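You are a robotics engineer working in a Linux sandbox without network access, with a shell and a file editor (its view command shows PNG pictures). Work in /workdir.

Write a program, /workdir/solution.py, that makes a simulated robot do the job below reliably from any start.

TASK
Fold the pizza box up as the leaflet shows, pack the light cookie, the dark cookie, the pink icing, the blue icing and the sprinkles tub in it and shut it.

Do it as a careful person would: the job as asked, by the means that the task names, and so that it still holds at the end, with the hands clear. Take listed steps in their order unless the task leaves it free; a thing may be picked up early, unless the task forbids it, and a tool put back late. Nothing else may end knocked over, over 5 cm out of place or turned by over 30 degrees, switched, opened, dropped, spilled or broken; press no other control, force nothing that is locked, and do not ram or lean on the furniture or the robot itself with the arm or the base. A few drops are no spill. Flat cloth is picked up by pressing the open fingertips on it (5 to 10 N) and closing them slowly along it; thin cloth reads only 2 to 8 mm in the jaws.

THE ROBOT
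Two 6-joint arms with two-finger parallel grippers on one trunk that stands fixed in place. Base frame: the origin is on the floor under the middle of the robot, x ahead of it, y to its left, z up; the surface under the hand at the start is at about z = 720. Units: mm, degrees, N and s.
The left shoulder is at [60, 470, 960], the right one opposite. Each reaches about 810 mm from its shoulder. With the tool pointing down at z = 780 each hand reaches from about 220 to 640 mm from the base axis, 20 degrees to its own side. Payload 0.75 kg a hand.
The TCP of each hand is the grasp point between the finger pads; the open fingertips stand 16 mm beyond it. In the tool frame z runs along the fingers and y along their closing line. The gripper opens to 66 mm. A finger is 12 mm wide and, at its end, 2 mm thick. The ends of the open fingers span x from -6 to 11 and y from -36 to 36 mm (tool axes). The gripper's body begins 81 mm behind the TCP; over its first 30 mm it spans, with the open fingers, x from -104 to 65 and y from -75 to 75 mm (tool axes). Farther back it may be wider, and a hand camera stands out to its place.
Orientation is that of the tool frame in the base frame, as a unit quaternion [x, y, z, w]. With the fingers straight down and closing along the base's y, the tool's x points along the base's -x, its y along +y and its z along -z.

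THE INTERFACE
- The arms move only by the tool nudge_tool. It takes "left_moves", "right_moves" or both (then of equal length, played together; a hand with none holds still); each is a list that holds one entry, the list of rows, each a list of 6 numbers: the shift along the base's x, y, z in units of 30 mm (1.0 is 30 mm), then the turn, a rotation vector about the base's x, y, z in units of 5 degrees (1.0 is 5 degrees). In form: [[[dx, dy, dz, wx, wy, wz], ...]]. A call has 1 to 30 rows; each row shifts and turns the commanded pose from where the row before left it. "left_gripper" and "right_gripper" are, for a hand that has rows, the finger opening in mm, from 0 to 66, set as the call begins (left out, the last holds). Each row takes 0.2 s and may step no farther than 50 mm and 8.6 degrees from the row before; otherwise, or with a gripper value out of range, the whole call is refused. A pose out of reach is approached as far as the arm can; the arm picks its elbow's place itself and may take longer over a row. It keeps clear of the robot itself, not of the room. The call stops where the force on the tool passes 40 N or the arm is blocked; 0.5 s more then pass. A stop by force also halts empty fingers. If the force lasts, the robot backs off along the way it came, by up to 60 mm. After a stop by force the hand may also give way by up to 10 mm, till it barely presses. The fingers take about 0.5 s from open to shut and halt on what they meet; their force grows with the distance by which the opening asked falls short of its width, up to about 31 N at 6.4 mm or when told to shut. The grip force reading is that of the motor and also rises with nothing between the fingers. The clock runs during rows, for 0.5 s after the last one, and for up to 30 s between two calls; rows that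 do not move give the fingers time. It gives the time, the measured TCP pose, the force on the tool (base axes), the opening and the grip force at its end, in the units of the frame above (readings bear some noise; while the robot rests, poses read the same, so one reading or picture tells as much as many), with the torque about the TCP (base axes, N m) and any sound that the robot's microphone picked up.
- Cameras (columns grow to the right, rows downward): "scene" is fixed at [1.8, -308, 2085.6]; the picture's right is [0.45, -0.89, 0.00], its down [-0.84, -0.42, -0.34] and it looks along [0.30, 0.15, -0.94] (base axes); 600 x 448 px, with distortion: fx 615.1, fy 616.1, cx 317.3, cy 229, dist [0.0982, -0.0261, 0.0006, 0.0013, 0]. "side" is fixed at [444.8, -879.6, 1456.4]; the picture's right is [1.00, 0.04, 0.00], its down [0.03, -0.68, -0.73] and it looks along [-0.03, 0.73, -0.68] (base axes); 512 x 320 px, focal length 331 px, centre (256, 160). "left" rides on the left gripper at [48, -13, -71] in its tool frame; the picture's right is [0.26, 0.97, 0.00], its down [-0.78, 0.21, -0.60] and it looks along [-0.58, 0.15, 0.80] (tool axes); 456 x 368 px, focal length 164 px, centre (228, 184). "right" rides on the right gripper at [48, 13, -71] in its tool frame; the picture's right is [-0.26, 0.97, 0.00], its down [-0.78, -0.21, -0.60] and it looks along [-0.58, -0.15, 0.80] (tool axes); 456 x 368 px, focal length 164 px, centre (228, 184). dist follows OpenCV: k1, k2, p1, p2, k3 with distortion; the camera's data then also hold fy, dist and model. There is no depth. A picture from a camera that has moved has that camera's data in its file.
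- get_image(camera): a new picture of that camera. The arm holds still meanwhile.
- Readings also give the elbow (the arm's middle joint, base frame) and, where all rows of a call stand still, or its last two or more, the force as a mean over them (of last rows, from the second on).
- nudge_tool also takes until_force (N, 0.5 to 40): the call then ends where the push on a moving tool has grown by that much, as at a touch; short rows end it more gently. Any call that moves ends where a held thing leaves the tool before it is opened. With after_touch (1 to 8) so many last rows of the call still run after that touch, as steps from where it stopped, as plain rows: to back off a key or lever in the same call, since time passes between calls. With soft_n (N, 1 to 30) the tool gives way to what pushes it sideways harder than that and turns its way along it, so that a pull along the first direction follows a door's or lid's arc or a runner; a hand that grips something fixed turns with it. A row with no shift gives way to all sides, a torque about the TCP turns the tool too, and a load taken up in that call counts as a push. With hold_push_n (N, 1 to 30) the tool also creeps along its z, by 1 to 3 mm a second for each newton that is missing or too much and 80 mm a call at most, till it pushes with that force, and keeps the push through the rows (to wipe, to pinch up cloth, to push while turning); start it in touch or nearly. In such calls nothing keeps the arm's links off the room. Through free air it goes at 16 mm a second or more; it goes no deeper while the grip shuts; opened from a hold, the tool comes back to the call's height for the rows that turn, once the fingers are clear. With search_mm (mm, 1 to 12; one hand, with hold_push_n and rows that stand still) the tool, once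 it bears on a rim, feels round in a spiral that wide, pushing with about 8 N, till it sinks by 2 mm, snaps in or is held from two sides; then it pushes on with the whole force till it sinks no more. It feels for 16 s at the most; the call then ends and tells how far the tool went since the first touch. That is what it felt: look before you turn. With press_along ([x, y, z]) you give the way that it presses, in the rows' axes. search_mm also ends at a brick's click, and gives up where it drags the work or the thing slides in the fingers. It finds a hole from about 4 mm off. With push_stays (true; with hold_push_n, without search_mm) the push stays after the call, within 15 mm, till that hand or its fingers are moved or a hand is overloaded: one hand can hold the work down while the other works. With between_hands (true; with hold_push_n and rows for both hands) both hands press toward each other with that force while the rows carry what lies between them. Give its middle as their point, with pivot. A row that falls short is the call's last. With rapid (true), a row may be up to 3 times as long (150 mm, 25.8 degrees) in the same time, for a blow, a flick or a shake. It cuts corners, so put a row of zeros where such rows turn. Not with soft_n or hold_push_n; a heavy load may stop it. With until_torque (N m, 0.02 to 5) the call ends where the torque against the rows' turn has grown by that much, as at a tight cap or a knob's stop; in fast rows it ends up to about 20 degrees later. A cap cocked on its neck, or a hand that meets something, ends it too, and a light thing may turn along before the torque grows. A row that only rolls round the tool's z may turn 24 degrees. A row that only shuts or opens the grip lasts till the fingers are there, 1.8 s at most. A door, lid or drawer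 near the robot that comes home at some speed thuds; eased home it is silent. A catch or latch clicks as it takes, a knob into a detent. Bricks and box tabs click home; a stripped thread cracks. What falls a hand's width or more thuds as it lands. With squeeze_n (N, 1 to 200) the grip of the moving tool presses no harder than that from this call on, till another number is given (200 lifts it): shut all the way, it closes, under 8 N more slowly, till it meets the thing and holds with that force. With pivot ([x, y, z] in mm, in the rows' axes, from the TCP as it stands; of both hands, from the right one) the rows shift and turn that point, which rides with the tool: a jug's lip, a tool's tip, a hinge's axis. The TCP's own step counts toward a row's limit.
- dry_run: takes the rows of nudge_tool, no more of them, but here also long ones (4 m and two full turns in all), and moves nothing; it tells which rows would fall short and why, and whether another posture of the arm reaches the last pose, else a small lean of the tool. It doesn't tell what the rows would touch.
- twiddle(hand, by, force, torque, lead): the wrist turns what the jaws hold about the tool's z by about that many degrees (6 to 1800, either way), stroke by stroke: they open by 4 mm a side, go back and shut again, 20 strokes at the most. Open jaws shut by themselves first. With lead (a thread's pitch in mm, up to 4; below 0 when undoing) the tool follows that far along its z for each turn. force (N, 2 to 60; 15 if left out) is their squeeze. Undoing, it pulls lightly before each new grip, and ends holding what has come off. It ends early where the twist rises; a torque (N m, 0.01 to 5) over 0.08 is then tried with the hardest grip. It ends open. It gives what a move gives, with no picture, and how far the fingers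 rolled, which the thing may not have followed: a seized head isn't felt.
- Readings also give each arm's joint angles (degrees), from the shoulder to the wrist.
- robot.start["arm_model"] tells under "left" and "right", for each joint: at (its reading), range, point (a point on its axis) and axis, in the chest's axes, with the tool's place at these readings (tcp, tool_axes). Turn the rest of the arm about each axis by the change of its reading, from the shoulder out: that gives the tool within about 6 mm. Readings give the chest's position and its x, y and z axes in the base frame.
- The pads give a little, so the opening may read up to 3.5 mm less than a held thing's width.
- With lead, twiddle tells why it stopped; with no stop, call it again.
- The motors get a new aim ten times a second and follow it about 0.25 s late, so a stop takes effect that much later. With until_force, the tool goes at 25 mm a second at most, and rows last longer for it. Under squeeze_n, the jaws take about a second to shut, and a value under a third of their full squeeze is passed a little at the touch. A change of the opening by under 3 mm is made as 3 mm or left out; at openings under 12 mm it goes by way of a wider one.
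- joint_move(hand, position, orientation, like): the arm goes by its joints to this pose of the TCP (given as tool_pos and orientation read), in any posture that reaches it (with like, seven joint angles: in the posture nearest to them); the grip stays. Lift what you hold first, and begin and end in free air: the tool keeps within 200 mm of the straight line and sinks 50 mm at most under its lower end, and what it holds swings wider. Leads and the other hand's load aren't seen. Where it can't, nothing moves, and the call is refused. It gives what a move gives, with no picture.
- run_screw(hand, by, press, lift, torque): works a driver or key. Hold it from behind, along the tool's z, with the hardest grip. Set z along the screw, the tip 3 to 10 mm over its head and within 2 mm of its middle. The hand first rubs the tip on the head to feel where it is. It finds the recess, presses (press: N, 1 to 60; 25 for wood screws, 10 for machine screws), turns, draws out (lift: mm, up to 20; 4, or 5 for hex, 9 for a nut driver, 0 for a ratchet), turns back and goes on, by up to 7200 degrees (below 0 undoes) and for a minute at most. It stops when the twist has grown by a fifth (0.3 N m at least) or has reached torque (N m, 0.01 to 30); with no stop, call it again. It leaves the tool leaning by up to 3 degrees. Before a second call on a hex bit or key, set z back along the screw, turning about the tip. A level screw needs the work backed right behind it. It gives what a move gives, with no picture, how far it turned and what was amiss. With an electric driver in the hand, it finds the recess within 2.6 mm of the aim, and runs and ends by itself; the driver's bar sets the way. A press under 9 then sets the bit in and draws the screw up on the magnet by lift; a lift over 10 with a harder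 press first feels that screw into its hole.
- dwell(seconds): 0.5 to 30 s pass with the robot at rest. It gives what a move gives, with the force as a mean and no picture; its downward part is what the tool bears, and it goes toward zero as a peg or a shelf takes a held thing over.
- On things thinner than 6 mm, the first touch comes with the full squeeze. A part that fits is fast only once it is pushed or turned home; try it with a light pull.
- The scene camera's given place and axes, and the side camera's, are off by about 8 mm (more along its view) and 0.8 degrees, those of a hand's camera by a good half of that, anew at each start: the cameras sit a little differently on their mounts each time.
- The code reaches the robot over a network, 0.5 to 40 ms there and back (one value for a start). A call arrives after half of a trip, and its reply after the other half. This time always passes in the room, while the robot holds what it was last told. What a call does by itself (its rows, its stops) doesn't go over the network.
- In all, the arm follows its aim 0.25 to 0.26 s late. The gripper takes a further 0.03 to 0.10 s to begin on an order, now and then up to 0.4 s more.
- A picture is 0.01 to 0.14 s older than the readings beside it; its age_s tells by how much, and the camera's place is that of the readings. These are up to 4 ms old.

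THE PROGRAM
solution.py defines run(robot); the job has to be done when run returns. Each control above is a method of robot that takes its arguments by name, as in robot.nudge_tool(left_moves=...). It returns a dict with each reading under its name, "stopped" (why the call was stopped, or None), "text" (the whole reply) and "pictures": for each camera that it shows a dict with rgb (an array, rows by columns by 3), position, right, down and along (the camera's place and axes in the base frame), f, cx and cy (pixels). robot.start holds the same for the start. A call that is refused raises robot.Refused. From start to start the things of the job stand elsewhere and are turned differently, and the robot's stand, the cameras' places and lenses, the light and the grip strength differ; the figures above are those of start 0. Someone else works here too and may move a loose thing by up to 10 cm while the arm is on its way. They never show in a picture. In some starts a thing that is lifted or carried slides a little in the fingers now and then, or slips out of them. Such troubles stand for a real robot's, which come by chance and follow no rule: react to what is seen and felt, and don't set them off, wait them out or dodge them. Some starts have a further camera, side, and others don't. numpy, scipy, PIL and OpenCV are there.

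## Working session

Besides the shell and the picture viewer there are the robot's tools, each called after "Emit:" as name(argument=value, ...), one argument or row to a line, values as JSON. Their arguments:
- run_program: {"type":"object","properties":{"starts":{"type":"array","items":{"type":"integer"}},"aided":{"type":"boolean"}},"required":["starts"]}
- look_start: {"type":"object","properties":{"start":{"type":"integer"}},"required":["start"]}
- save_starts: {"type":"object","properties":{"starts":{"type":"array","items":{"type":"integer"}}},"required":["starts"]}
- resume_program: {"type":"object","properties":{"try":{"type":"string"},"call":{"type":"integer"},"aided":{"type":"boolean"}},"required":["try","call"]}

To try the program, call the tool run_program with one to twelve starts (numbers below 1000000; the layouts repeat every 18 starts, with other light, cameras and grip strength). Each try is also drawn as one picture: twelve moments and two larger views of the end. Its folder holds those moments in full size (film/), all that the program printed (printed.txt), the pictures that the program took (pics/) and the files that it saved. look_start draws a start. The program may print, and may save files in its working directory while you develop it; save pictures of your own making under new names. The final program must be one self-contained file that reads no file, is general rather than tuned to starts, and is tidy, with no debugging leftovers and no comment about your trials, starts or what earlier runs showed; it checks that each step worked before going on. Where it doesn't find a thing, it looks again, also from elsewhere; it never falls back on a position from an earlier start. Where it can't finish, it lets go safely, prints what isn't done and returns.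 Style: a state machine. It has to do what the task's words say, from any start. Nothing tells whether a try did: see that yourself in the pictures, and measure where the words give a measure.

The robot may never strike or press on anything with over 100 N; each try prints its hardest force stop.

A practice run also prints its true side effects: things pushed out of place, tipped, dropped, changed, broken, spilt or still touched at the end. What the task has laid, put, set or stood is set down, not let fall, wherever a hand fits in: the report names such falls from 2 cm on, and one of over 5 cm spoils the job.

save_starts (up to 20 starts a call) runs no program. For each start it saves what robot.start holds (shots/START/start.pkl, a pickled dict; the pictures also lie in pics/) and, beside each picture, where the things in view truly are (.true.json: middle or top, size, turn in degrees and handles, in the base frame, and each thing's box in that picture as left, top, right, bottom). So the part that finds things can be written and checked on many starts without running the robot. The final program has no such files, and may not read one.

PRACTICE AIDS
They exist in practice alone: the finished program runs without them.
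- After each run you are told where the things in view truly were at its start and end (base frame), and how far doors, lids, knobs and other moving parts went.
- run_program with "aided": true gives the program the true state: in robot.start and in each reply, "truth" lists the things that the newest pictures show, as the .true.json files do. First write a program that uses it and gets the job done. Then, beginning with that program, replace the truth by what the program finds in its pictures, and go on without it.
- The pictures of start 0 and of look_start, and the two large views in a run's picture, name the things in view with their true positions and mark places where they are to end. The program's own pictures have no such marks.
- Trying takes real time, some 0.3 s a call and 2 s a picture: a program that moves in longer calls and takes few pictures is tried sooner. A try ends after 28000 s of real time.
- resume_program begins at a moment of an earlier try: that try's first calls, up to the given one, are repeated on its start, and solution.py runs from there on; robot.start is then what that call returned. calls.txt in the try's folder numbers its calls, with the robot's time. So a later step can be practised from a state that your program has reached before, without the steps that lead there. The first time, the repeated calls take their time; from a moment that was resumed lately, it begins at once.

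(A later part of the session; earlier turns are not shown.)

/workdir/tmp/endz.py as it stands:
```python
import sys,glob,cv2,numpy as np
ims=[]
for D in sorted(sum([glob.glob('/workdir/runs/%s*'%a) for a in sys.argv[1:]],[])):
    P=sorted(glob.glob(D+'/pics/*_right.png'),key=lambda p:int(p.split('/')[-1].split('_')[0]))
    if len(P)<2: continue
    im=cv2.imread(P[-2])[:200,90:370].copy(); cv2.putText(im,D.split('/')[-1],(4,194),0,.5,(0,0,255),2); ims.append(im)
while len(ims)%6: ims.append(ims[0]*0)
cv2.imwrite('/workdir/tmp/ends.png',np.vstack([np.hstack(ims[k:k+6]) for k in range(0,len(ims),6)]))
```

Emit:
run_program(
  starts=[222,223,224,225,226,227,228,229,230,231,232,233],
)

```text
start 222: the program ran to its end; ended at 1575 s after 920 calls; force stops 0; side effects: none; picture: runs/127_start222/film.png
truly, at the start (base frame, mm): pizza box middle [516.0, -304.0, 721.0], turned -171.0 degrees; light cookie middle [567.0, 25.0, 732.0], turned 100.0 degrees; pizza box inside top [516.0, -306.0, 723.0], turned -171.0 degrees; dark cookie middle [543.0, 98.0, 732.0], turned 120.0 degrees; pink icing middle [481.0, 11.0, 735.0], turned 100.0 degrees; blue icing middle [459.0, 84.0, 735.0], turned 100.0 degrees; sprinkles tub middle [393.0, 35.0, 735.0], turned 100.0 degrees; pizza box right side middle [402.0, -323.0, 721.0], turned to 0.0 degrees (shut 90.0, open 0.0); pizza box right front ear middle [382.0, -202.0, 721.0], turned to -0.0 degrees (shut 90.0, open 0.0); pizza box right back ear middle [421.0, -441.0, 721.0], turned to 0.0 degrees (shut 90.0, open 0.0); pizza box front wall middle [496.0, -185.0, 721.0], turned to -0.0 degrees (shut 90.0, open 0.0); teal party tray middle [480.0, 49.0, 725.0], turned 100.0 degrees; pizza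 box wall top middle [491.0, -158.0, 721.0], turned to -0.0 degrees (shut 90.0, open 0.0); pizza box back wall middle [535.0, -423.0, 721.0], turned to -0.0 degrees (shut 90.0, open 0.0); pizza box inner wall middle [487.0, -131.0, 721.0], turned to 0.0 degrees (shut 90.0, open 0.0); pizza box left side middle [630.0, -285.0, 721.0], turned to 0.0 degrees (shut 90.0, open 0.0)
truly, at the end (base frame, mm): pizza box middle [379.0, -162.0, 721.0], turned -177.0 degrees; light cookie middle [344.0, -206.0, 731.0], turned 89.0 degrees; pizza box inside top [379.0, -164.0, 723.0], turned -177.0 degrees; dark cookie middle [340.0, -129.0, 731.0], turned 16.0 degrees; pink icing middle [431.0, -215.0, 734.0], turned 11.0 degrees; blue icing middle [408.0, -157.0, 734.0], turned 115.0 degrees; sprinkles tub middle [420.0, -109.0, 734.0], turned 130.0 degrees; lighting board middle [585.0, 565.0, 767.0], turned -180.0 degrees; teal party tray middle [486.0, 53.0, 725.0], turned 99.0 degrees
truly, parts that move: pizza box right side turns from 90 (shut) to 0 (open) degrees: 0 at the start, 0 to 144.6 on the way, 89.7 at the end; pizza box right front ear turns from 90 (shut) to 0 (open) degrees: -0 at the start, -19.4 to 152 on the way, 89.6 at the end; pizza box right back ear turns from 90 (shut) to 0 (open) degrees: 0 at the start, -19.8 to 150.9 on the way, 89.4 at the end; pizza box front wall turns from 90 (shut) to 0 (open) degrees: -0 at the start, -3.1 to 90.6 on the way, 89.4 at the end; pizza box wall top turns from 90 (shut) to 0 (open) degrees: -0 at the start, -0 to 98.5 on the way, 88.7 at the end; pizza box back wall turns from 90 (shut) to 0 (open) degrees: -0 at the start, -2.2 to 90.5 on the way, 87.5 at the end; pizza box inner wall turns from 90 (shut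) to 0 (open) degrees: 0 at the start, 0 to 105.6 on the way, 90.4 at the end; pizza box left side turns from 90 (shut) to 0 (open) degrees: 0 at the start, 0 to 145.3 on the way, 89.6 at the end

start 223: the program ran to its end; ended at 1738 s after 1027 calls; force stops 0; side effects: none; picture: runs/127_start223/film.png
truly, at the start (base frame, mm): pizza box middle [494.0, -320.0, 721.0], turned -154.0 degrees; light cookie middle [333.0, 93.0, 732.0], turned -90.0 degrees; pizza box inside top [495.0, -322.0, 723.0], turned -154.0 degrees; dark cookie middle [345.0, 17.0, 732.0], turned -70.0 degrees; pink icing middle [420.0, 93.0, 735.0], turned -90.0 degrees; blue icing middle [430.0, 17.0, 735.0], turned -90.0 degrees; sprinkles tub middle [503.0, 55.0, 735.0], turned -90.0 degrees; teal party tray middle [415.0, 55.0, 725.0], turned -90.0 degrees; pizza box right front ear middle [337.0, -260.0, 721.0], turned to -0.0 degrees (shut 90.0, open 0.0); pizza box wall top middle [430.0, -187.0, 721.0], turned to -0.0 degrees (shut 90.0, open 0.0); pizza box inner wall middle [418.0, -163.0, 721.0], turned to 0.0 degrees (shut 90.0, open 0.0); pizza box front wall middle [442.0, -212.0, 721.0], turned to -0.0 degrees (shut 90.0, open 0.0); pizza box right side middle [390.0, -371.0, 721.0], turned to 0.0 degrees (shut 90.0, open 0.0); pizza box left front ear middle [545.0, -160.0, 721.0], turned to -0.0 degrees (shut 90.0, open 0.0); pizza box left side middle [598.0, -270.0, 721.0], turned to 0.0 degrees (shut 90.0, open 0.0); pizza box right back ear middle [442.0, -479.0, 721.0], turned to 0.0 degrees (shut 90.0, open 0.0)
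truly, at the end (base frame, mm): pizza box middle [375.0, -150.0, 721.0], turned -175.0 degrees; light cookie middle [339.0, -188.0, 731.0], turned -45.0 degrees; pizza box inside top [375.0, -152.0, 723.0], turned -175.0 degrees; dark cookie middle [337.0, -113.0, 731.0], turned -9.0 degrees; pink icing middle [430.0, -199.0, 734.0], turned -177.0 degrees; blue icing middle [407.0, -150.0, 734.0], turned -179.0 degrees; sprinkles tub middle [415.0, -93.0, 734.0], turned -60.0 degrees; lighting board middle [585.0, 565.0, 767.0], turned -180.0 degrees; teal party tray middle [417.0, 58.0, 725.0], turned -90.0 degrees
truly, parts that move: pizza box right front ear turns from 90 (shut) to 0 (open) degrees: -0 at the start, -19.3 to 152.1 on the way, 89.6 at the end; pizza box wall top turns from 90 (shut) to 0 (open) degrees: -0 at the start, -0 to 97.8 on the way, 83.4 at the end; pizza box inner wall turns from 90 (shut) to 0 (open) degrees: 0 at the start, 0 to 105 on the way, 95.7 at the end; pizza box front wall turns from 90 (shut) to 0 (open) degrees: -0 at the start, -3.4 to 90.6 on the way, 89.4 at the end; pizza box right side turns from 90 (shut) to 0 (open) degrees: 0 at the start, 0 to 144.5 on the way, 90 at the end; pizza box left front ear turns from 90 (shut) to 0 (open) degrees: -0 at the start, -20.2 to 149.5 on the way, 89.6 at the end; pizza box left side turns from 90 (shut) to 0 (open) degrees: 0 at the start, 0 to 145 on the way, 89.6 at the end; pizza box right back ear turns from 90 (shut) to 0 (open) degrees: 0 at the start, -19.7 to 150.5 on the way, 89.4 at the end
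packing: the sprinkles tub has been moved

start 224: the program ran to its end; ended at 1750 s after 1106 calls; force stops 0; side effects: kit cookie1 broken; picture: runs/127_start224/film.png
truly, at the start (base frame, mm): pizza box middle [401.0, -181.0, 721.0], turned 153.0 degrees; light cookie middle [287.0, 213.0, 732.0], turned -95.0 degrees; pizza box inside top [401.0, -183.0, 723.0], turned 153.0 degrees; dark cookie middle [292.0, 136.0, 732.0], turned -75.0 degrees; pink icing middle [373.0, 205.0, 735.0], turned -95.0 degrees; blue icing middle [376.0, 128.0, 735.0], turned -95.0 degrees; sprinkles tub middle [452.0, 159.0, 735.0], turned -95.0 degrees; pizza box right front ear middle [354.0, -20.0, 721.0], turned to -0.0 degrees (shut 90.0, open 0.0); pizza box right side middle [298.0, -129.0, 721.0], turned to 0.0 degrees (shut 90.0, open 0.0); pizza box front wall middle [456.0, -74.0, 721.0], turned to -0.0 degrees (shut 90.0, open 0.0); pizza box wall top middle [469.0, -50.0, 721.0], turned to -0.0 degrees (shut 90.0, open 0.0); pizza box inner wall middle [481.0, -26.0, 721.0], turned to 0.0 degrees (shut 90.0, open 0.0); teal party tray middle [365.0, 167.0, 725.0], turned -95.0 degrees; pizza box right back ear middle [244.0, -236.0, 721.0], turned to 0.0 degrees (shut 90.0, open 0.0); pizza box back wall middle [347.0, -289.0, 721.0], turned to -0.0 degrees (shut 90.0, open 0.0); pizza box left front ear middle [560.0, -125.0, 721.0], turned to -0.0 degrees (shut 90.0, open 0.0)
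truly, at the end (base frame, mm): pizza box middle [359.0, -44.0, 721.0], turned -176.0 degrees; light cookie middle [331.0, -89.0, 731.0], turned -41.0 degrees; pizza box inside top [359.0, -46.0, 723.0], turned -176.0 degrees; dark cookie middle [-10450.0, 15600.0, -59992.0], turned -64.0 degrees; pink icing middle [374.0, 201.0, 735.0], turned -94.0 degrees; blue icing middle [378.0, 124.0, 735.0], turned -94.0 degrees; sprinkles tub middle [454.0, 156.0, 735.0], turned -94.0 degrees; teal party tray middle [366.0, 163.0, 725.0], turned -94.0 degrees; pizza box lid flap middle [380.0, -362.0, 811.0], turned to 67.8 degrees (shut 90.0, open 0.0); pizza box wall top middle [353.0, 49.0, 770.0], turned to 82.3 degrees (shut 90.0, open 0.0); pizza box front wall middle [353.0, 52.0, 746.0], turned to 89.5 degrees (shut 90.0, open 0.0); pizza box left front ear middle [415.0, 53.0, 746.0], turned to 89.6 degrees (shut 90.0, open 0.0); pizza box inner wall middle [353.0, 45.0, 747.0], turned to 96.7 degrees (shut 90.0, open 0.0); lighting board middle [535.0, 665.0, 767.0], turned -180.0 degrees
truly, parts that move: pizza box right front ear turns from 90 (shut) to 0 (open) degrees: -0 at the start, -24 to 151.7 on the way, 89.6 at the end; pizza box right side turns from 90 (shut) to 0 (open) degrees: 0 at the start, 0 to 146.3 on the way, 89.3 at the end; pizza box front wall turns from 90 (shut) to 0 (open) degrees: -0 at the start, -3.5 to 90.6 on the way, 89.5 at the end; pizza box wall top turns from 90 (shut) to 0 (open) degrees: -0 at the start, -0 to 98 on the way, 82.3 at the end; pizza box inner wall turns from 90 (shut) to 0 (open) degrees: 0 at the start, 0 to 108.5 on the way, 96.7 at the end; pizza box right back ear turns from 90 (shut) to 0 (open) degrees: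 0 at the start, -24.4 to 151.2 on the way, 89.8 at the end; pizza box back wall turns from 90 (shut) to 0 (open) degrees: -0 at the start, -2.2 to 50.2 on the way, 18.9 at the end; pizza box left front ear turns from 90 (shut) to 0 (open) degrees: -0 at the start, -21.3 to 152.4 on the way, 89.6 at the end
packing: the left hand has lost its hold
packing: the fingers missed the light cookie
packing: the fingers missed the light cookie
packing: the fingers missed the light cookie
packing: the dark cookie has been moved
packing: the dark cookie has been moved
packing: the dark cookie has been moved
packing: the dark cookie has been moved
packing: the dark cookie has been moved
packing: the dark cookie has been moved
packing: the dark cookie has been moved
packing: the dark cookie has been moved
packing: the dark cookie has been moved
packing: the dark cookie has been moved
packing: the dark cookie has been moved
packing: the dark cookie has been moved
Not done: packing, lid

start 225: the program ran to its end; ended at 1532 s after 911 calls; force stops 0; side effects: none; picture: runs/127_start225/film.png
truly, at the start (base frame, mm): pizza box middle [454.0, -261.0, 721.0], turned 170.0 degrees; light cookie middle [283.0, 143.0, 732.0], turned -90.0 degrees; pizza box inside top [454.0, -263.0, 723.0], turned 170.0 degrees; dark cookie middle [295.0, 67.0, 732.0], turned -70.0 degrees; pink icing middle [370.0, 143.0, 735.0], turned -90.0 degrees; blue icing middle [380.0, 67.0, 735.0], turned -90.0 degrees; sprinkles tub middle [453.0, 105.0, 735.0], turned -90.0 degrees; teal party tray middle [365.0, 105.0, 725.0], turned -90.0 degrees; pizza box right front ear middle [362.0, -120.0, 721.0], turned to -0.0 degrees (shut 90.0, open 0.0); pizza box right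 side middle [340.0, -241.0, 721.0], turned to 0.0 degrees (shut 90.0, open 0.0); pizza box front wall middle [475.0, -142.0, 721.0], turned to -0.0 degrees (shut 90.0, open 0.0); pizza box wall top middle [480.0, -115.0, 721.0], turned to -0.0 degrees (shut 90.0, open 0.0); pizza box inner wall middle [485.0, -89.0, 721.0], turned to 0.0 degrees (shut 90.0, open 0.0); pizza box right back ear middle [319.0, -359.0, 721.0], turned to 0.0 degrees (shut 90.0, open 0.0); pizza box left front ear middle [589.0, -161.0, 721.0], turned to -0.0 degrees (shut 90.0, open 0.0); pizza box back wall middle [433.0, -380.0, 721.0], turned to -0.0 degrees (shut 90.0, open 0.0)
truly, at the end (base frame, mm): pizza box middle [373.0, -149.0, 721.0], turned -177.0 degrees; light cookie middle [339.0, -194.0, 731.0], turned -74.0 degrees; pizza box inside top [373.0, -151.0, 723.0], turned -177.0 degrees; dark cookie middle [335.0, -119.0, 731.0], turned 7.0 degrees; pink icing middle [425.0, -201.0, 734.0], turned -180.0 degrees; blue icing middle [404.0, -153.0, 734.0], turned -179.0 degrees; sprinkles tub middle [415.0, -100.0, 734.0], turned 155.0 degrees; teal party tray middle [368.0, 109.0, 725.0], turned -90.0 degrees; lighting board middle [535.0, 615.0, 767.0], turned -180.0 degrees
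truly, parts that move: pizza box right front ear turns from 90 (shut) to 0 (open) degrees: -0 at the start, -19.4 to 152 on the way, 89.6 at the end; pizza box right side turns from 90 (shut) to 0 (open) degrees: 0 at the start, 0 to 144.7 on the way, 89.8 at the end; pizza box front wall turns from 90 (shut) to 0 (open) degrees: -0 at the start, -3.6 to 90.6 on the way, 89.4 at the end; pizza box wall top turns from 90 (shut) to 0 (open) degrees: -0 at the start, -0 to 97.8 on the way, 86.4 at the end; pizza box inner wall turns from 90 (shut) to 0 (open) degrees: 0 at the start, 0 to 104.2 on the way, 92.8 at the end; pizza box right back ear turns from 90 (shut) to 0 (open) degrees: 0 at the start, -19.8 to 149.5 on the way, 89.5 at the end; pizza box left front ear turns from 90 (shut) to 0 (open) degrees: -0 at the start, -22.1 to 151.4 on the way, 89.6 at the end; pizza box back wall turns from 90 (shut) to 0 (open) degrees: -0 at the start, -2.2 to 90.5 on the way, 88.3 at the end
flap: the card has been moved
flap: the card has been moved
lid: the right hand finds no way to reach the work

start 226: the program ran to its end; ended at 1496 s after 899 calls; force stops 0; side effects: none; picture: runs/127_start226/film.png
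truly, at the start (base frame, mm): pizza box middle [393.0, -168.0, 721.0], turned -165.0 degrees; light cookie middle [464.0, 98.0, 732.0], turned 88.0 degrees; pizza box inside top [394.0, -170.0, 723.0], turned -165.0 degrees; dark cookie middle [454.0, 174.0, 732.0], turned 108.0 degrees; pink icing middle [377.0, 101.0, 735.0], turned 88.0 degrees; blue icing middle [369.0, 177.0, 735.0], turned 88.0 degrees; sprinkles tub middle [295.0, 142.0, 735.0], turned 88.0 degrees; pizza box front wall middle [363.0, -51.0, 721.0], turned to -0.0 degrees (shut 90.0, open 0.0); pizza box right side middle [281.0, -197.0, 721.0], turned to 0.0 degrees (shut 90.0, open 0.0); pizza box right front ear middle [251.0, -79.0, 721.0], turned to -0.0 degrees (shut 90.0, open 0.0); pizza box wall top middle [356.0, -25.0, 721.0], turned to -0.0 degrees (shut 90.0, open 0.0); pizza box inner wall middle [349.0, 1.0, 721.0], turned to 0.0 degrees (shut 90.0, open 0.0); teal party tray middle [383.0, 139.0, 725.0], turned 88.0 degrees; pizza box left side middle [505.0, -139.0, 721.0], turned to 0.0 degrees (shut 90.0, open 0.0); pizza box left front ear middle [474.0, -21.0, 721.0], turned to -0.0 degrees (shut 90.0, open 0.0); pizza box back wall middle [423.0, -285.0, 721.0], turned to -0.0 degrees (shut 90.0, open 0.0)
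truly, at the end (base frame, mm): pizza box middle [379.0, -144.0, 721.0], turned -177.0 degrees; light cookie middle [350.0, -186.0, 731.0], turned 9.0 degrees; pizza box inside top [379.0, -146.0, 723.0], turned -177.0 degrees; dark cookie middle [343.0, -114.0, 731.0], turned 28.0 degrees; pink icing middle [430.0, -202.0, 734.0], turned 24.0 degrees; blue icing middle [409.0, -149.0, 734.0], turned 23.0 degrees; sprinkles tub middle [424.0, -100.0, 734.0], turned 145.0 degrees; teal party tray middle [386.0, 136.0, 725.0], turned 88.0 degrees; lighting board middle [535.0, 665.0, 767.0], turned -180.0 degrees
truly, parts that move: pizza box front wall turns from 90 (shut) to 0 (open) degrees: -0 at the start, -3.3 to 90.7 on the way, 89.4 at the end; pizza box right side turns from 90 (shut) to 0 (open) degrees: 0 at the start, 0 to 144.3 on the way, 89.6 at the end; pizza box right front ear turns from 90 (shut) to 0 (open) degrees: -0 at the start, -19.8 to 152.4 on the way, 89.6 at the end; pizza box wall top turns from 90 (shut) to 0 (open) degrees: -0 at the start, -0 to 98.4 on the way, 83.9 at the end; pizza box inner wall turns from 90 (shut) to 0 (open) degrees: 0 at the start, 0 to 104.8 on the way, 95.2 at the end; pizza box left side turns from 90 (shut) to 0 (open) degrees: 0 at the start, 0 to 145.1 on the way, 90.1 at the end; pizza box left front ear turns from 90 (shut) to 0 (open) degrees: -0 at the start, -20.6 to 152.1 on the way, 89.6 at the end; pizza box back wall turns from 90 (shut) to 0 (open) degrees: -0 at the start, -2.2 to 90.5 on the way, 87.5 at the end

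start 227: the program ran to its end; ended at 1490 s after 875 calls; force stops 0; side effects: none; picture: runs/127_start227/film.png
truly, at the start (base frame, mm): pizza box middle [306.0, -295.0, 721.0], turned 175.0 degrees; light cookie middle [283.0, 93.0, 732.0], turned -90.0 degrees; pizza box inside top [306.0, -297.0, 723.0], turned 175.0 degrees; dark cookie middle [295.0, 17.0, 732.0], turned -70.0 degrees; pink icing middle [370.0, 93.0, 735.0], turned -90.0 degrees; blue icing middle [380.0, 17.0, 735.0], turned -90.0 degrees; sprinkles tub middle [453.0, 55.0, 735.0], turned -90.0 degrees; pizza box left side middle [422.0, -306.0, 721.0], turned to 0.0 degrees (shut 90.0, open 0.0); pizza box left back ear middle [411.0, -425.0, 721.0], turned to 0.0 degrees (shut 90.0, open 0.0); teal party tray middle [365.0, 55.0, 725.0], turned -90.0 degrees; pizza box left front ear middle [432.0, -184.0, 721.0], turned to -0.0 degrees (shut 90.0, open 0.0); pizza box back wall middle [296.0, -416.0, 721.0], turned to -0.0 degrees (shut 90.0, open 0.0); pizza box front wall middle [317.0, -175.0, 721.0], turned to -0.0 degrees (shut 90.0, open 0.0); pizza box wall top middle [320.0, -148.0, 721.0], turned to -0.0 degrees (shut 90.0, open 0.0); pizza box left lid wing middle [390.0, -543.0, 721.0], turned to 0.0 degrees (shut 90.0, open 0.0); pizza box inner wall middle [322.0, -121.0, 721.0], turned to 0.0 degrees (shut 90.0, open 0.0)
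truly, at the end (base frame, mm): pizza box middle [379.0, -142.0, 721.0], turned -176.0 degrees; light cookie middle [344.0, -181.0, 731.0], turned -92.0 degrees; pizza box inside top [379.0, -144.0, 723.0], turned -176.0 degrees; dark cookie middle [340.0, -109.0, 731.0], turned -42.0 degrees; pink icing middle [433.0, -194.0, 734.0], turned -179.0 degrees; blue icing middle [405.0, -137.0, 734.0], turned -44.0 degrees; sprinkles tub middle [421.0, -88.0, 734.0], turned -61.0 degrees; lighting board middle [535.0, 565.0, 767.0], turned -180.0 degrees; teal party tray middle [368.0, 61.0, 725.0], turned -90.0 degrees; pizza box wall top middle [373.0, -48.0, 770.0], turned to 86.3 degrees (shut 90.0, open 0.0)
truly, parts that move: pizza box left side turns from 90 (shut) to 0 (open) degrees: 0 at the start, 0 to 145.1 on the way, 89.6 at the end; pizza box left back ear turns from 90 (shut) to 0 (open) degrees: 0 at the start, -21.1 to 151.7 on the way, 89.4 at the end; pizza box left front ear turns from 90 (shut) to 0 (open) degrees: -0 at the start, -20.7 to 149.9 on the way, 89.6 at the end; pizza box back wall turns from 90 (shut) to 0 (open) degrees: -0 at the start, -2.2 to 90.5 on the way, 87.5 at the end; pizza box front wall turns from 90 (shut) to 0 (open) degrees: -0 at the start, -2.9 to 90.6 on the way, 89.4 at the end; pizza box wall top turns from 90 (shut) to 0 (open) degrees: -0 at the start, -0 to 98.1 on the way, 86.3 at the end; pizza box left lid wing turns from 90 (shut) to 0 (open) degrees: 0 at the start, 0 to 150.5 on the way, 89.3 at the end; pizza box inner wall turns from 90 (shut) to 0 (open) degrees: 0 at the start, 0 to 108.1 on the way, 92.8 at the end

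start 228: the program ran to its end; ended at 1556 s after 940 calls; force stops 0; side effects: none; picture: runs/127_start228/film.png
truly, at the start (base frame, mm): pizza box middle [442.0, -243.0, 721.0], turned 148.0 degrees; light cookie middle [392.0, 157.0, 732.0], turned -100.0 degrees; pizza box inside top [441.0, -245.0, 723.0], turned 148.0 degrees; dark cookie middle [390.0, 80.0, 732.0], turned -80.0 degrees; pink icing middle [478.0, 141.0, 735.0], turned -100.0 degrees; blue icing middle [474.0, 65.0, 735.0], turned -100.0 degrees; sprinkles tub middle [553.0, 89.0, 735.0], turned -100.0 degrees; pizza box right side middle [344.0, -182.0, 721.0], turned to 0.0 degrees (shut 90.0, open 0.0); pizza box right back ear middle [280.0, -284.0, 721.0], turned to 0.0 degrees (shut 90.0, open 0.0); pizza box right front ear middle [409.0, -78.0, 721.0], turned to -0.0 degrees (shut 90.0, open 0.0); pizza box back wall middle [378.0, -346.0, 721.0], turned to -0.0 degrees (shut 90.0, open 0.0); teal party tray middle [466.0, 105.0, 725.0], turned -100.0 degrees; pizza box front wall middle [506.0, -141.0, 721.0], turned to -0.0 degrees (shut 90.0, open 0.0); pizza box wall top middle [521.0, -118.0, 721.0], turned to -0.0 degrees (shut 90.0, open 0.0); pizza box inner wall middle [535.0, -95.0, 721.0], turned to 0.0 degrees (shut 90.0, open 0.0); pizza box left side middle [540.0, -305.0, 721.0], turned to 0.0 degrees (shut 90.0, open 0.0)
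truly, at the end (base frame, mm): pizza box middle [365.0, -158.0, 721.0], turned -177.0 degrees; light cookie middle [331.0, -198.0, 731.0], turned 43.0 degrees; pizza box inside top [365.0, -160.0, 723.0], turned -177.0 degrees; dark cookie middle [326.0, -120.0, 731.0], turned -34.0 degrees; pink icing middle [413.0, -209.0, 734.0], turned 140.0 degrees; blue icing middle [395.0, -154.0, 734.0], turned -69.0 degrees; sprinkles tub middle [406.0, -107.0, 734.0], turned 95.0 degrees; teal party tray middle [470.0, 106.0, 725.0], turned -100.0 degrees; lighting board middle [585.0, 615.0, 767.0], turned -180.0 degrees
truly, parts that move: pizza box right side turns from 90 (shut) to 0 (open) degrees: 0 at the start, 0 to 145.4 on the way, 90.3 at the end; pizza box right back ear turns from 90 (shut) to 0 (open) degrees: 0 at the start, -21.8 to 150.5 on the way, 89.4 at the end; pizza box right front ear turns from 90 (shut) to 0 (open) degrees: -0 at the start, -21.3 to 152.5 on the way, 89.6 at the end; pizza box back wall turns from 90 (shut) to 0 (open) degrees: -0 at the start, -2.3 to 90.6 on the way, 87.5 at the end; pizza box front wall turns from 90 (shut) to 0 (open) degrees: -0 at the start, -3.9 to 90.6 on the way, 89.4 at the end; pizza box wall top turns from 90 (shut) to 0 (open) degrees: -0 at the start, -0 to 97.8 on the way, 83.8 at the end; pizza box inner wall turns from 90 (shut) to 0 (open) degrees: 0 at the start, 0 to 107.9 on the way, 95.2 at the end; pizza box left side turns from 90 (shut) to 0 (open) degrees: 0 at the start, 0 to 145.1 on the way, 89.6 at the end

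start 229: the program ran to its end; ended at 1484 s after 894 calls; force stops 0; side effects: none; picture: runs/127_start229/film.png
truly, at the start (base frame, mm): pizza box middle [358.0, -161.0, 721.0], turned -180.0 degrees; light cookie middle [331.0, 255.0, 732.0], turned -92.0 degrees; pizza box inside top [358.0, -163.0, 723.0], turned -180.0 degrees; dark cookie middle [341.0, 179.0, 732.0], turned -72.0 degrees; pink icing middle [418.0, 253.0, 735.0], turned -92.0 degrees; blue icing middle [426.0, 176.0, 735.0], turned -92.0 degrees; sprinkles tub middle [500.0, 212.0, 735.0], turned -92.0 degrees; pizza box right front ear middle [242.0, -39.0, 721.0], turned to -0.0 degrees (shut 90.0, open 0.0); pizza box front wall middle [358.0, -40.0, 721.0], turned to -0.0 degrees (shut 90.0, open 0.0); pizza box wall top middle [358.0, -13.0, 721.0], turned to -0.0 degrees (shut 90.0, open 0.0); pizza box inner wall middle [358.0, 14.0, 721.0], turned to 0.0 degrees (shut 90.0, open 0.0); pizza box right side middle [243.0, -162.0, 721.0], turned to 0.0 degrees (shut 90.0, open 0.0); teal party tray middle [412.0, 215.0, 725.0], turned -92.0 degrees; pizza box left front ear middle [473.0, -38.0, 721.0], turned to -0.0 degrees (shut 90.0, open 0.0); pizza box left side middle [474.0, -161.0, 721.0], turned to 0.0 degrees (shut 90.0, open 0.0); pizza box right back ear middle [243.0, -282.0, 721.0], turned to 0.0 degrees (shut 90.0, open 0.0)
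truly, at the end (base frame, mm): pizza box middle [372.0, -151.0, 721.0], turned -177.0 degrees; light cookie middle [335.0, -190.0, 731.0], turned -171.0 degrees; pizza box inside top [372.0, -152.0, 723.0], turned -177.0 degrees; dark cookie middle [333.0, -111.0, 731.0], turned 14.0 degrees; pink icing middle [419.0, -202.0, 734.0], turned 176.0 degrees; blue icing middle [405.0, -152.0, 734.0], turned -137.0 degrees; sprinkles tub middle [419.0, -106.0, 734.0], turned -153.0 degrees; teal party tray middle [415.0, 214.0, 725.0], turned -92.0 degrees
truly, parts that move: pizza box right front ear turns from 90 (shut) to 0 (open) degrees: -0 at the start, -21.3 to 151 on the way, 89.6 at the end; pizza box front wall turns from 90 (shut) to 0 (open) degrees: -0 at the start, -3.9 to 90.6 on the way, 89.4 at the end; pizza box wall top turns from 90 (shut) to 0 (open) degrees: -0 at the start, -0 to 98.4 on the way, 84.3 at the end; pizza box inner wall turns from 90 (shut) to 0 (open) degrees: 0 at the start, 0 to 108.5 on the way, 94.8 at the end; pizza box right side turns from 90 (shut) to 0 (open) degrees: 0 at the start, -0.1 to 145.4 on the way, 90.9 at the end; pizza box left front ear turns from 90 (shut) to 0 (open) degrees: -0 at the start, -20.1 to 150.6 on the way, 89.6 at the end; pizza box left side turns from 90 (shut) to 0 (open) degrees: 0 at the start, 0 to 144.9 on the way, 90.2 at the end; pizza box right back ear turns from 90 (shut) to 0 (open) degrees: 0 at the start, -21.7 to 151.2 on the way, 89.5 at the end

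start 230: the program ran to its end; ended at 1471 s after 895 calls; force stops 0; side effects: none; picture: runs/127_start230/film.png
truly, at the start (base frame, mm): pizza box middle [443.0, -316.0, 721.0], turned -171.0 degrees; light cookie middle [367.0, 118.0, 732.0], turned -105.0 degrees; pizza box inside top [443.0, -317.0, 723.0], turned -171.0 degrees; dark cookie middle [360.0, 41.0, 732.0], turned -85.0 degrees; pink icing middle [452.0, 95.0, 735.0], turned -105.0 degrees; blue icing middle [442.0, 19.0, 735.0], turned -105.0 degrees; sprinkles tub middle [522.0, 38.0, 735.0], turned -105.0 degrees; teal party tray middle [437.0, 60.0, 725.0], turned -105.0 degrees; pizza box wall top middle [420.0, -169.0, 721.0], turned to -0.0 degrees (shut 90.0, open 0.0); pizza box front wall middle [424.0, -196.0, 721.0], turned to -0.0 degrees (shut 90.0, open 0.0); pizza box inner wall middle [416.0, -143.0, 721.0], turned to 0.0 degrees (shut 90.0, open 0.0); pizza box right front ear middle [310.0, -213.0, 721.0], turned to -0.0 degrees (shut 90.0, open 0.0); pizza box right side middle [329.0, -334.0, 721.0], turned to 0.0 degrees (shut 90.0, open 0.0); pizza box left front ear middle [538.0, -177.0, 721.0], turned to -0.0 degrees (shut 90.0, open 0.0); pizza box left side middle [557.0, -298.0, 721.0], turned to 0.0 degrees (shut 90.0, open 0.0); pizza box back wall middle [462.0, -435.0, 721.0], turned to -0.0 degrees (shut 90.0, open 0.0)
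truly, at the end (base frame, mm): pizza box middle [376.0, -155.0, 721.0], turned -177.0 degrees; light cookie middle [344.0, -201.0, 731.0], turned -56.0 degrees; pizza box inside top [376.0, -157.0, 723.0], turned -177.0 degrees; dark cookie middle [336.0, -122.0, 731.0], turned -23.0 degrees; pink icing middle [431.0, -210.0, 734.0], turned 169.0 degrees; blue icing middle [408.0, -157.0, 734.0], turned 165.0 degrees; sprinkles tub middle [417.0, -104.0, 734.0], turned -60.0 degrees; lighting board middle [585.0, 565.0, 767.0], turned -180.0 degrees; teal party tray middle [441.0, 65.0, 725.0], turned -105.0 degrees
truly, parts that move: pizza box wall top turns from 90 (shut) to 0 (open) degrees: -0 at the start, -0 to 98.2 on the way, 85.8 at the end; pizza box front wall turns from 90 (shut) to 0 (open) degrees: -0 at the start, -3.3 to 90.7 on the way, 89.4 at the end; pizza box inner wall turns from 90 (shut) to 0 (open) degrees: 0 at the start, 0 to 107.8 on the way, 93.3 at the end; pizza box right front ear turns from 90 (shut) to 0 (open) degrees: -0 at the start, -18.6 to 151.7 on the way, 89.6 at the end; pizza box right side turns from 90 (shut) to 0 (open) degrees: 0 at the start, 0 to 142.7 on the way, 89.5 at the end; pizza box left front ear turns from 90 (shut) to 0 (open) degrees: -0 at the start, -19.8 to 151.7 on the way, 89.6 at the end; pizza box left side turns from 90 (shut) to 0 (open) degrees: 0 at the start, 0 to 144.8 on the way, 89.5 at the end; pizza box back wall turns from 90 (shut) to 0 (open) degrees: -0 at the start, -2.3 to 90.5 on the way, 88.4 at the end

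start 231: the program ran to its end; ended at 1816 s after 1114 calls; force stops 5, the hardest at 46 N; side effects: none; picture: runs/127_start231/film.png
truly, at the start (base frame, mm): pizza box middle [383.0, -336.0, 721.0], turned 171.0 degrees; light cookie middle [342.0, 52.0, 732.0], turned -100.0 degrees; pizza box inside top [382.0, -337.0, 723.0], turned 171.0 degrees; dark cookie middle [341.0, -25.0, 732.0], turned -80.0 degrees; pink icing middle [427.0, 37.0, 735.0], turned -100.0 degrees; blue icing middle [425.0, -39.0, 735.0], turned -100.0 degrees; sprinkles tub middle [503.0, -14.0, 735.0], turned -100.0 degrees; pizza box left side middle [497.0, -353.0, 721.0], turned to 0.0 degrees (shut 90.0, open 0.0); teal party tray middle [416.0, 1.0, 725.0], turned -100.0 degrees; pizza box left front ear middle [516.0, -233.0, 721.0], turned to -0.0 degrees (shut 90.0, open 0.0); pizza box front wall middle [401.0, -216.0, 721.0], turned to -0.0 degrees (shut 90.0, open 0.0); pizza box left back ear middle [478.0, -472.0, 721.0], turned to 0.0 degrees (shut 90.0, open 0.0); pizza box wall top middle [406.0, -189.0, 721.0], turned to -0.0 degrees (shut 90.0, open 0.0); pizza box back wall middle [364.0, -455.0, 721.0], turned to -0.0 degrees (shut 90.0, open 0.0); pizza box inner wall middle [410.0, -163.0, 721.0], turned to 0.0 degrees (shut 90.0, open 0.0); pizza box right side middle [268.0, -318.0, 721.0], turned to 0.0 degrees (shut 90.0, open 0.0)
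truly, at the end (base frame, mm): pizza box middle [375.0, -198.0, 721.0], turned -175.0 degrees; light cookie middle [335.0, -240.0, 731.0], turned -43.0 degrees; pizza box inside top [376.0, -199.0, 723.0], turned -175.0 degrees; dark cookie middle [334.0, -165.0, 731.0], turned -170.0 degrees; pink icing middle [416.0, -239.0, 734.0], turned -59.0 degrees; blue icing middle [416.0, -140.0, 734.0], turned -73.0 degrees; sprinkles tub middle [390.0, -185.0, 734.0], turned -50.0 degrees; lighting board middle [585.0, 515.0, 767.0], turned -180.0 degrees; teal party tray middle [418.0, 4.0, 725.0], turned -100.0 degrees; pizza box back wall middle [384.0, -295.0, 746.0], turned to 87.5 degrees (shut 90.0, open 0.0); pizza box right back ear middle [320.0, -297.0, 746.0], turned to 89.4 degrees (shut 90.0, open 0.0)
truly, parts that move: pizza box left side turns from 90 (shut) to 0 (open) degrees: 0 at the start, 0 to 143.9 on the way, 89.8 at the end; pizza box left front ear turns from 90 (shut) to 0 (open) degrees: -0 at the start, -17.5 to 148.8 on the way, 89.6 at the end; pizza box front wall turns from 90 (shut) to 0 (open) degrees: -0 at the start, -2.9 to 90.7 on the way, 89.4 at the end; pizza box left back ear turns from 90 (shut) to 0 (open) degrees: 0 at the start, -17.9 to 151.1 on the way, 89.4 at the end; pizza box wall top turns from 90 (shut) to 0 (open) degrees: -0 at the start, -0 to 98.6 on the way, 94.8 at the end; pizza box back wall turns from 90 (shut) to 0 (open) degrees: -0 at the start, -2.3 to 90.5 on the way, 87.5 at the end; pizza box inner wall turns from 90 (shut) to 0 (open) degrees: 0 at the start, 0 to 108.9 on the way, 84.3 at the end; pizza box right side turns from 90 (shut) to 0 (open) degrees: 0 at the start, 0 to 142.2 on the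 way, 89.8 at the end
packing: the fingers missed the blue icing
packing: the right hand was stopped
packing: the right hand was stopped
packing: the right hand was stopped
packing: the right hand was stopped
lid: the right hand was stopped

start 232: the program ran to its end; ended at 1528 s after 940 calls; force stops 1, the hardest at 40 N; side effects: none; picture: runs/127_start232/film.png
truly, at the start (base frame, mm): pizza box middle [308.0, -262.0, 721.0], turned 158.0 degrees; light cookie middle [281.0, 150.0, 732.0], turned -94.0 degrees; pizza box inside top [307.0, -264.0, 723.0], turned 158.0 degrees; dark cookie middle [288.0, 73.0, 732.0], turned -74.0 degrees; pink icing middle [368.0, 144.0, 735.0], turned -94.0 degrees; blue icing middle [372.0, 67.0, 735.0], turned -94.0 degrees; sprinkles tub middle [448.0, 100.0, 735.0], turned -94.0 degrees; pizza box front wall middle [352.0, -150.0, 721.0], turned to -0.0 degrees (shut 90.0, open 0.0); pizza box wall top middle [362.0, -125.0, 721.0], turned to -0.0 degrees (shut 90.0, open 0.0); pizza box left front ear middle [460.0, -191.0, 721.0], turned to -0.0 degrees (shut 90.0, open 0.0); pizza box inner wall middle [372.0, -100.0, 721.0], turned to -0.0 degrees (shut 90.0, open 0.0); pizza box left side middle [415.0, -305.0, 721.0], turned to 0.0 degrees (shut 90.0, open 0.0); teal party tray middle [360.0, 106.0, 725.0], turned -94.0 degrees; pizza box right front ear middle [245.0, -106.0, 721.0], turned to -0.0 degrees (shut 90.0, open 0.0); pizza box right side middle [200.0, -220.0, 721.0], turned to 0.0 degrees (shut 90.0, open 0.0); pizza box back wall middle [263.0, -375.0, 721.0], turned to -0.0 degrees (shut 90.0, open 0.0)
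truly, at the end (base frame, mm): pizza box middle [373.0, -151.0, 721.0], turned -177.0 degrees; light cookie middle [337.0, -190.0, 731.0], turned -78.0 degrees; pizza box inside top [373.0, -152.0, 723.0], turned -177.0 degrees; dark cookie middle [330.0, -114.0, 731.0], turned -27.0 degrees; pink icing middle [426.0, -200.0, 734.0], turned 176.0 degrees; blue icing middle [404.0, -149.0, 734.0], turned 177.0 degrees; sprinkles tub middle [414.0, -95.0, 734.0], turned -63.0 degrees; teal party tray middle [361.0, 106.0, 725.0], turned -94.0 degrees; lighting board middle [535.0, 615.0, 767.0], turned -180.0 degrees
truly, parts that move: pizza box front wall turns from 90 (shut) to 0 (open) degrees: -0 at the start, -3.9 to 90.6 on the way, 89.5 at the end; pizza box wall top turns from 90 (shut) to 0 (open) degrees: -0 at the start, -0 to 97.8 on the way, 81.7 at the end; pizza box left front ear turns from 90 (shut) to 0 (open) degrees: -0 at the start, -20.2 to 150.1 on the way, 89.6 at the end; pizza box inner wall turns from 90 (shut) to 0 (open) degrees: -0 at the start, -0 to 107.9 on the way, 97.3 at the end; pizza box left side turns from 90 (shut) to 0 (open) degrees: 0 at the start, 0 to 145 on the way, 89.4 at the end; pizza box right front ear turns from 90 (shut) to 0 (open) degrees: -0 at the start, -20.3 to 152.1 on the way, 89.6 at the end; pizza box right side turns from 90 (shut) to 0 (open) degrees: 0 at the start, 0 to 144.9 on the way, 89.8 at the end; pizza box back wall turns from 90 (shut) to 0 (open) degrees: -0 at the start, -2.4 to 90.5 on the way, 89.7 at the end
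sides: the right hand was stopped
packing: the dark cookie has been moved
lid: the right hand finds no way to reach the work

start 233: the program ran to its end; ended at 1631 s after 991 calls; force stops 0; side effects: none; picture: runs/127_start233/film.png
truly, at the start (base frame, mm): pizza box middle [302.0, -185.0, 721.0], turned -177.0 degrees; light cookie middle [352.0, 228.0, 732.0], turned -108.0 degrees; pizza box inside top [302.0, -187.0, 723.0], turned -177.0 degrees; dark cookie middle [341.0, 152.0, 732.0], turned -88.0 degrees; pink icing middle [435.0, 202.0, 735.0], turned -108.0 degrees; blue icing middle [422.0, 126.0, 735.0], turned -108.0 degrees; sprinkles tub middle [503.0, 140.0, 735.0], turned -108.0 degrees; pizza box left side middle [417.0, -179.0, 721.0], turned to 0.0 degrees (shut 90.0, open 0.0); pizza box left front ear middle [410.0, -57.0, 721.0], turned to -0.0 degrees (shut 90.0, open 0.0); teal party tray middle [419.0, 167.0, 725.0], turned -108.0 degrees; pizza box front wall middle [295.0, -65.0, 721.0], turned to -0.0 degrees (shut 90.0, open 0.0); pizza box wall top middle [294.0, -37.0, 721.0], turned to -0.0 degrees (shut 90.0, open 0.0); pizza box left back ear middle [424.0, -299.0, 721.0], turned to 0.0 degrees (shut 90.0, open 0.0); pizza box inner wall middle [292.0, -10.0, 721.0], turned to 0.0 degrees (shut 90.0, open 0.0); pizza box back wall middle [309.0, -306.0, 721.0], turned to -0.0 degrees (shut 90.0, open 0.0); pizza box right side middle [186.0, -192.0, 721.0], turned to 0.0 degrees (shut 90.0, open 0.0)
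truly, at the end (base frame, mm): pizza box middle [373.0, -141.0, 721.0], turned -177.0 degrees; light cookie middle [339.0, -185.0, 731.0], turned 103.0 degrees; pizza box inside top [373.0, -143.0, 723.0], turned -177.0 degrees; dark cookie middle [338.0, -113.0, 731.0], turned -177.0 degrees; blue icing middle [411.0, -149.0, 734.0], turned -45.0 degrees; sprinkles tub middle [422.0, -100.0, 734.0], turned -135.0 degrees; teal party tray middle [426.0, 160.0, 725.0], turned -108.0 degrees; lighting board middle [535.0, 665.0, 767.0], turned -180.0 degrees; pizza box wall top middle [369.0, -48.0, 770.0], turned to 82.4 degrees (shut 90.0, open 0.0)
truly, parts that move: pizza box left side turns from 90 (shut) to 0 (open) degrees: 0 at the start, 0 to 145.2 on the way, 89.7 at the end; pizza box left front ear turns from 90 (shut) to 0 (open) degrees: -0 at the start, -20.9 to 149.6 on the way, 89.6 at the end; pizza box front wall turns from 90 (shut) to 0 (open) degrees: -0 at the start, -2.4 to 90.6 on the way, 89.5 at the end; pizza box wall top turns from 90 (shut) to 0 (open) degrees: -0 at the start, -0 to 98.3 on the way, 82.4 at the end; pizza box left back ear turns from 90 (shut) to 0 (open) degrees: 0 at the start, -21.3 to 152.9 on the way, 89.5 at the end; pizza box inner wall turns from 90 (shut) to 0 (open) degrees: 0 at the start, -0.1 to 105 on the way, 96.7 at the end; pizza box back wall turns from 90 (shut) to 0 (open) degrees: -0 at the start, -2.3 to 90.5 on the way, 88.2 at the end; pizza box right side turns from 90 (shut) to 0 (open) degrees: 0 at the start, 0 to 145.5 on the way, 89.5 at the end
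```

```bash
cd /workdir; python3 tmp/endz.py 127; ls runs/127_start224 | head; cat runs/127_start224/printed.txt
```

```text
calls.txt
film
film.png
pics
printed.txt
solution.py
packing: the left hand has lost its hold
packing: the fingers missed the light cookie
packing: the fingers missed the light cookie
packing: the fingers missed the light cookie
packing: the dark cookie has been moved
packing: the dark cookie has been moved
packing: the dark cookie has been moved
packing: the dark cookie has been moved
packing: the dark cookie has been moved
packing: the dark cookie has been moved
packing: the dark cookie has been moved
packing: the dark cookie has been moved
packing: the dark cookie has been moved
packing: the dark cookie has been moved
packing: the dark cookie has been moved
packing: the dark cookie has been moved
Not done: packing, lid
```

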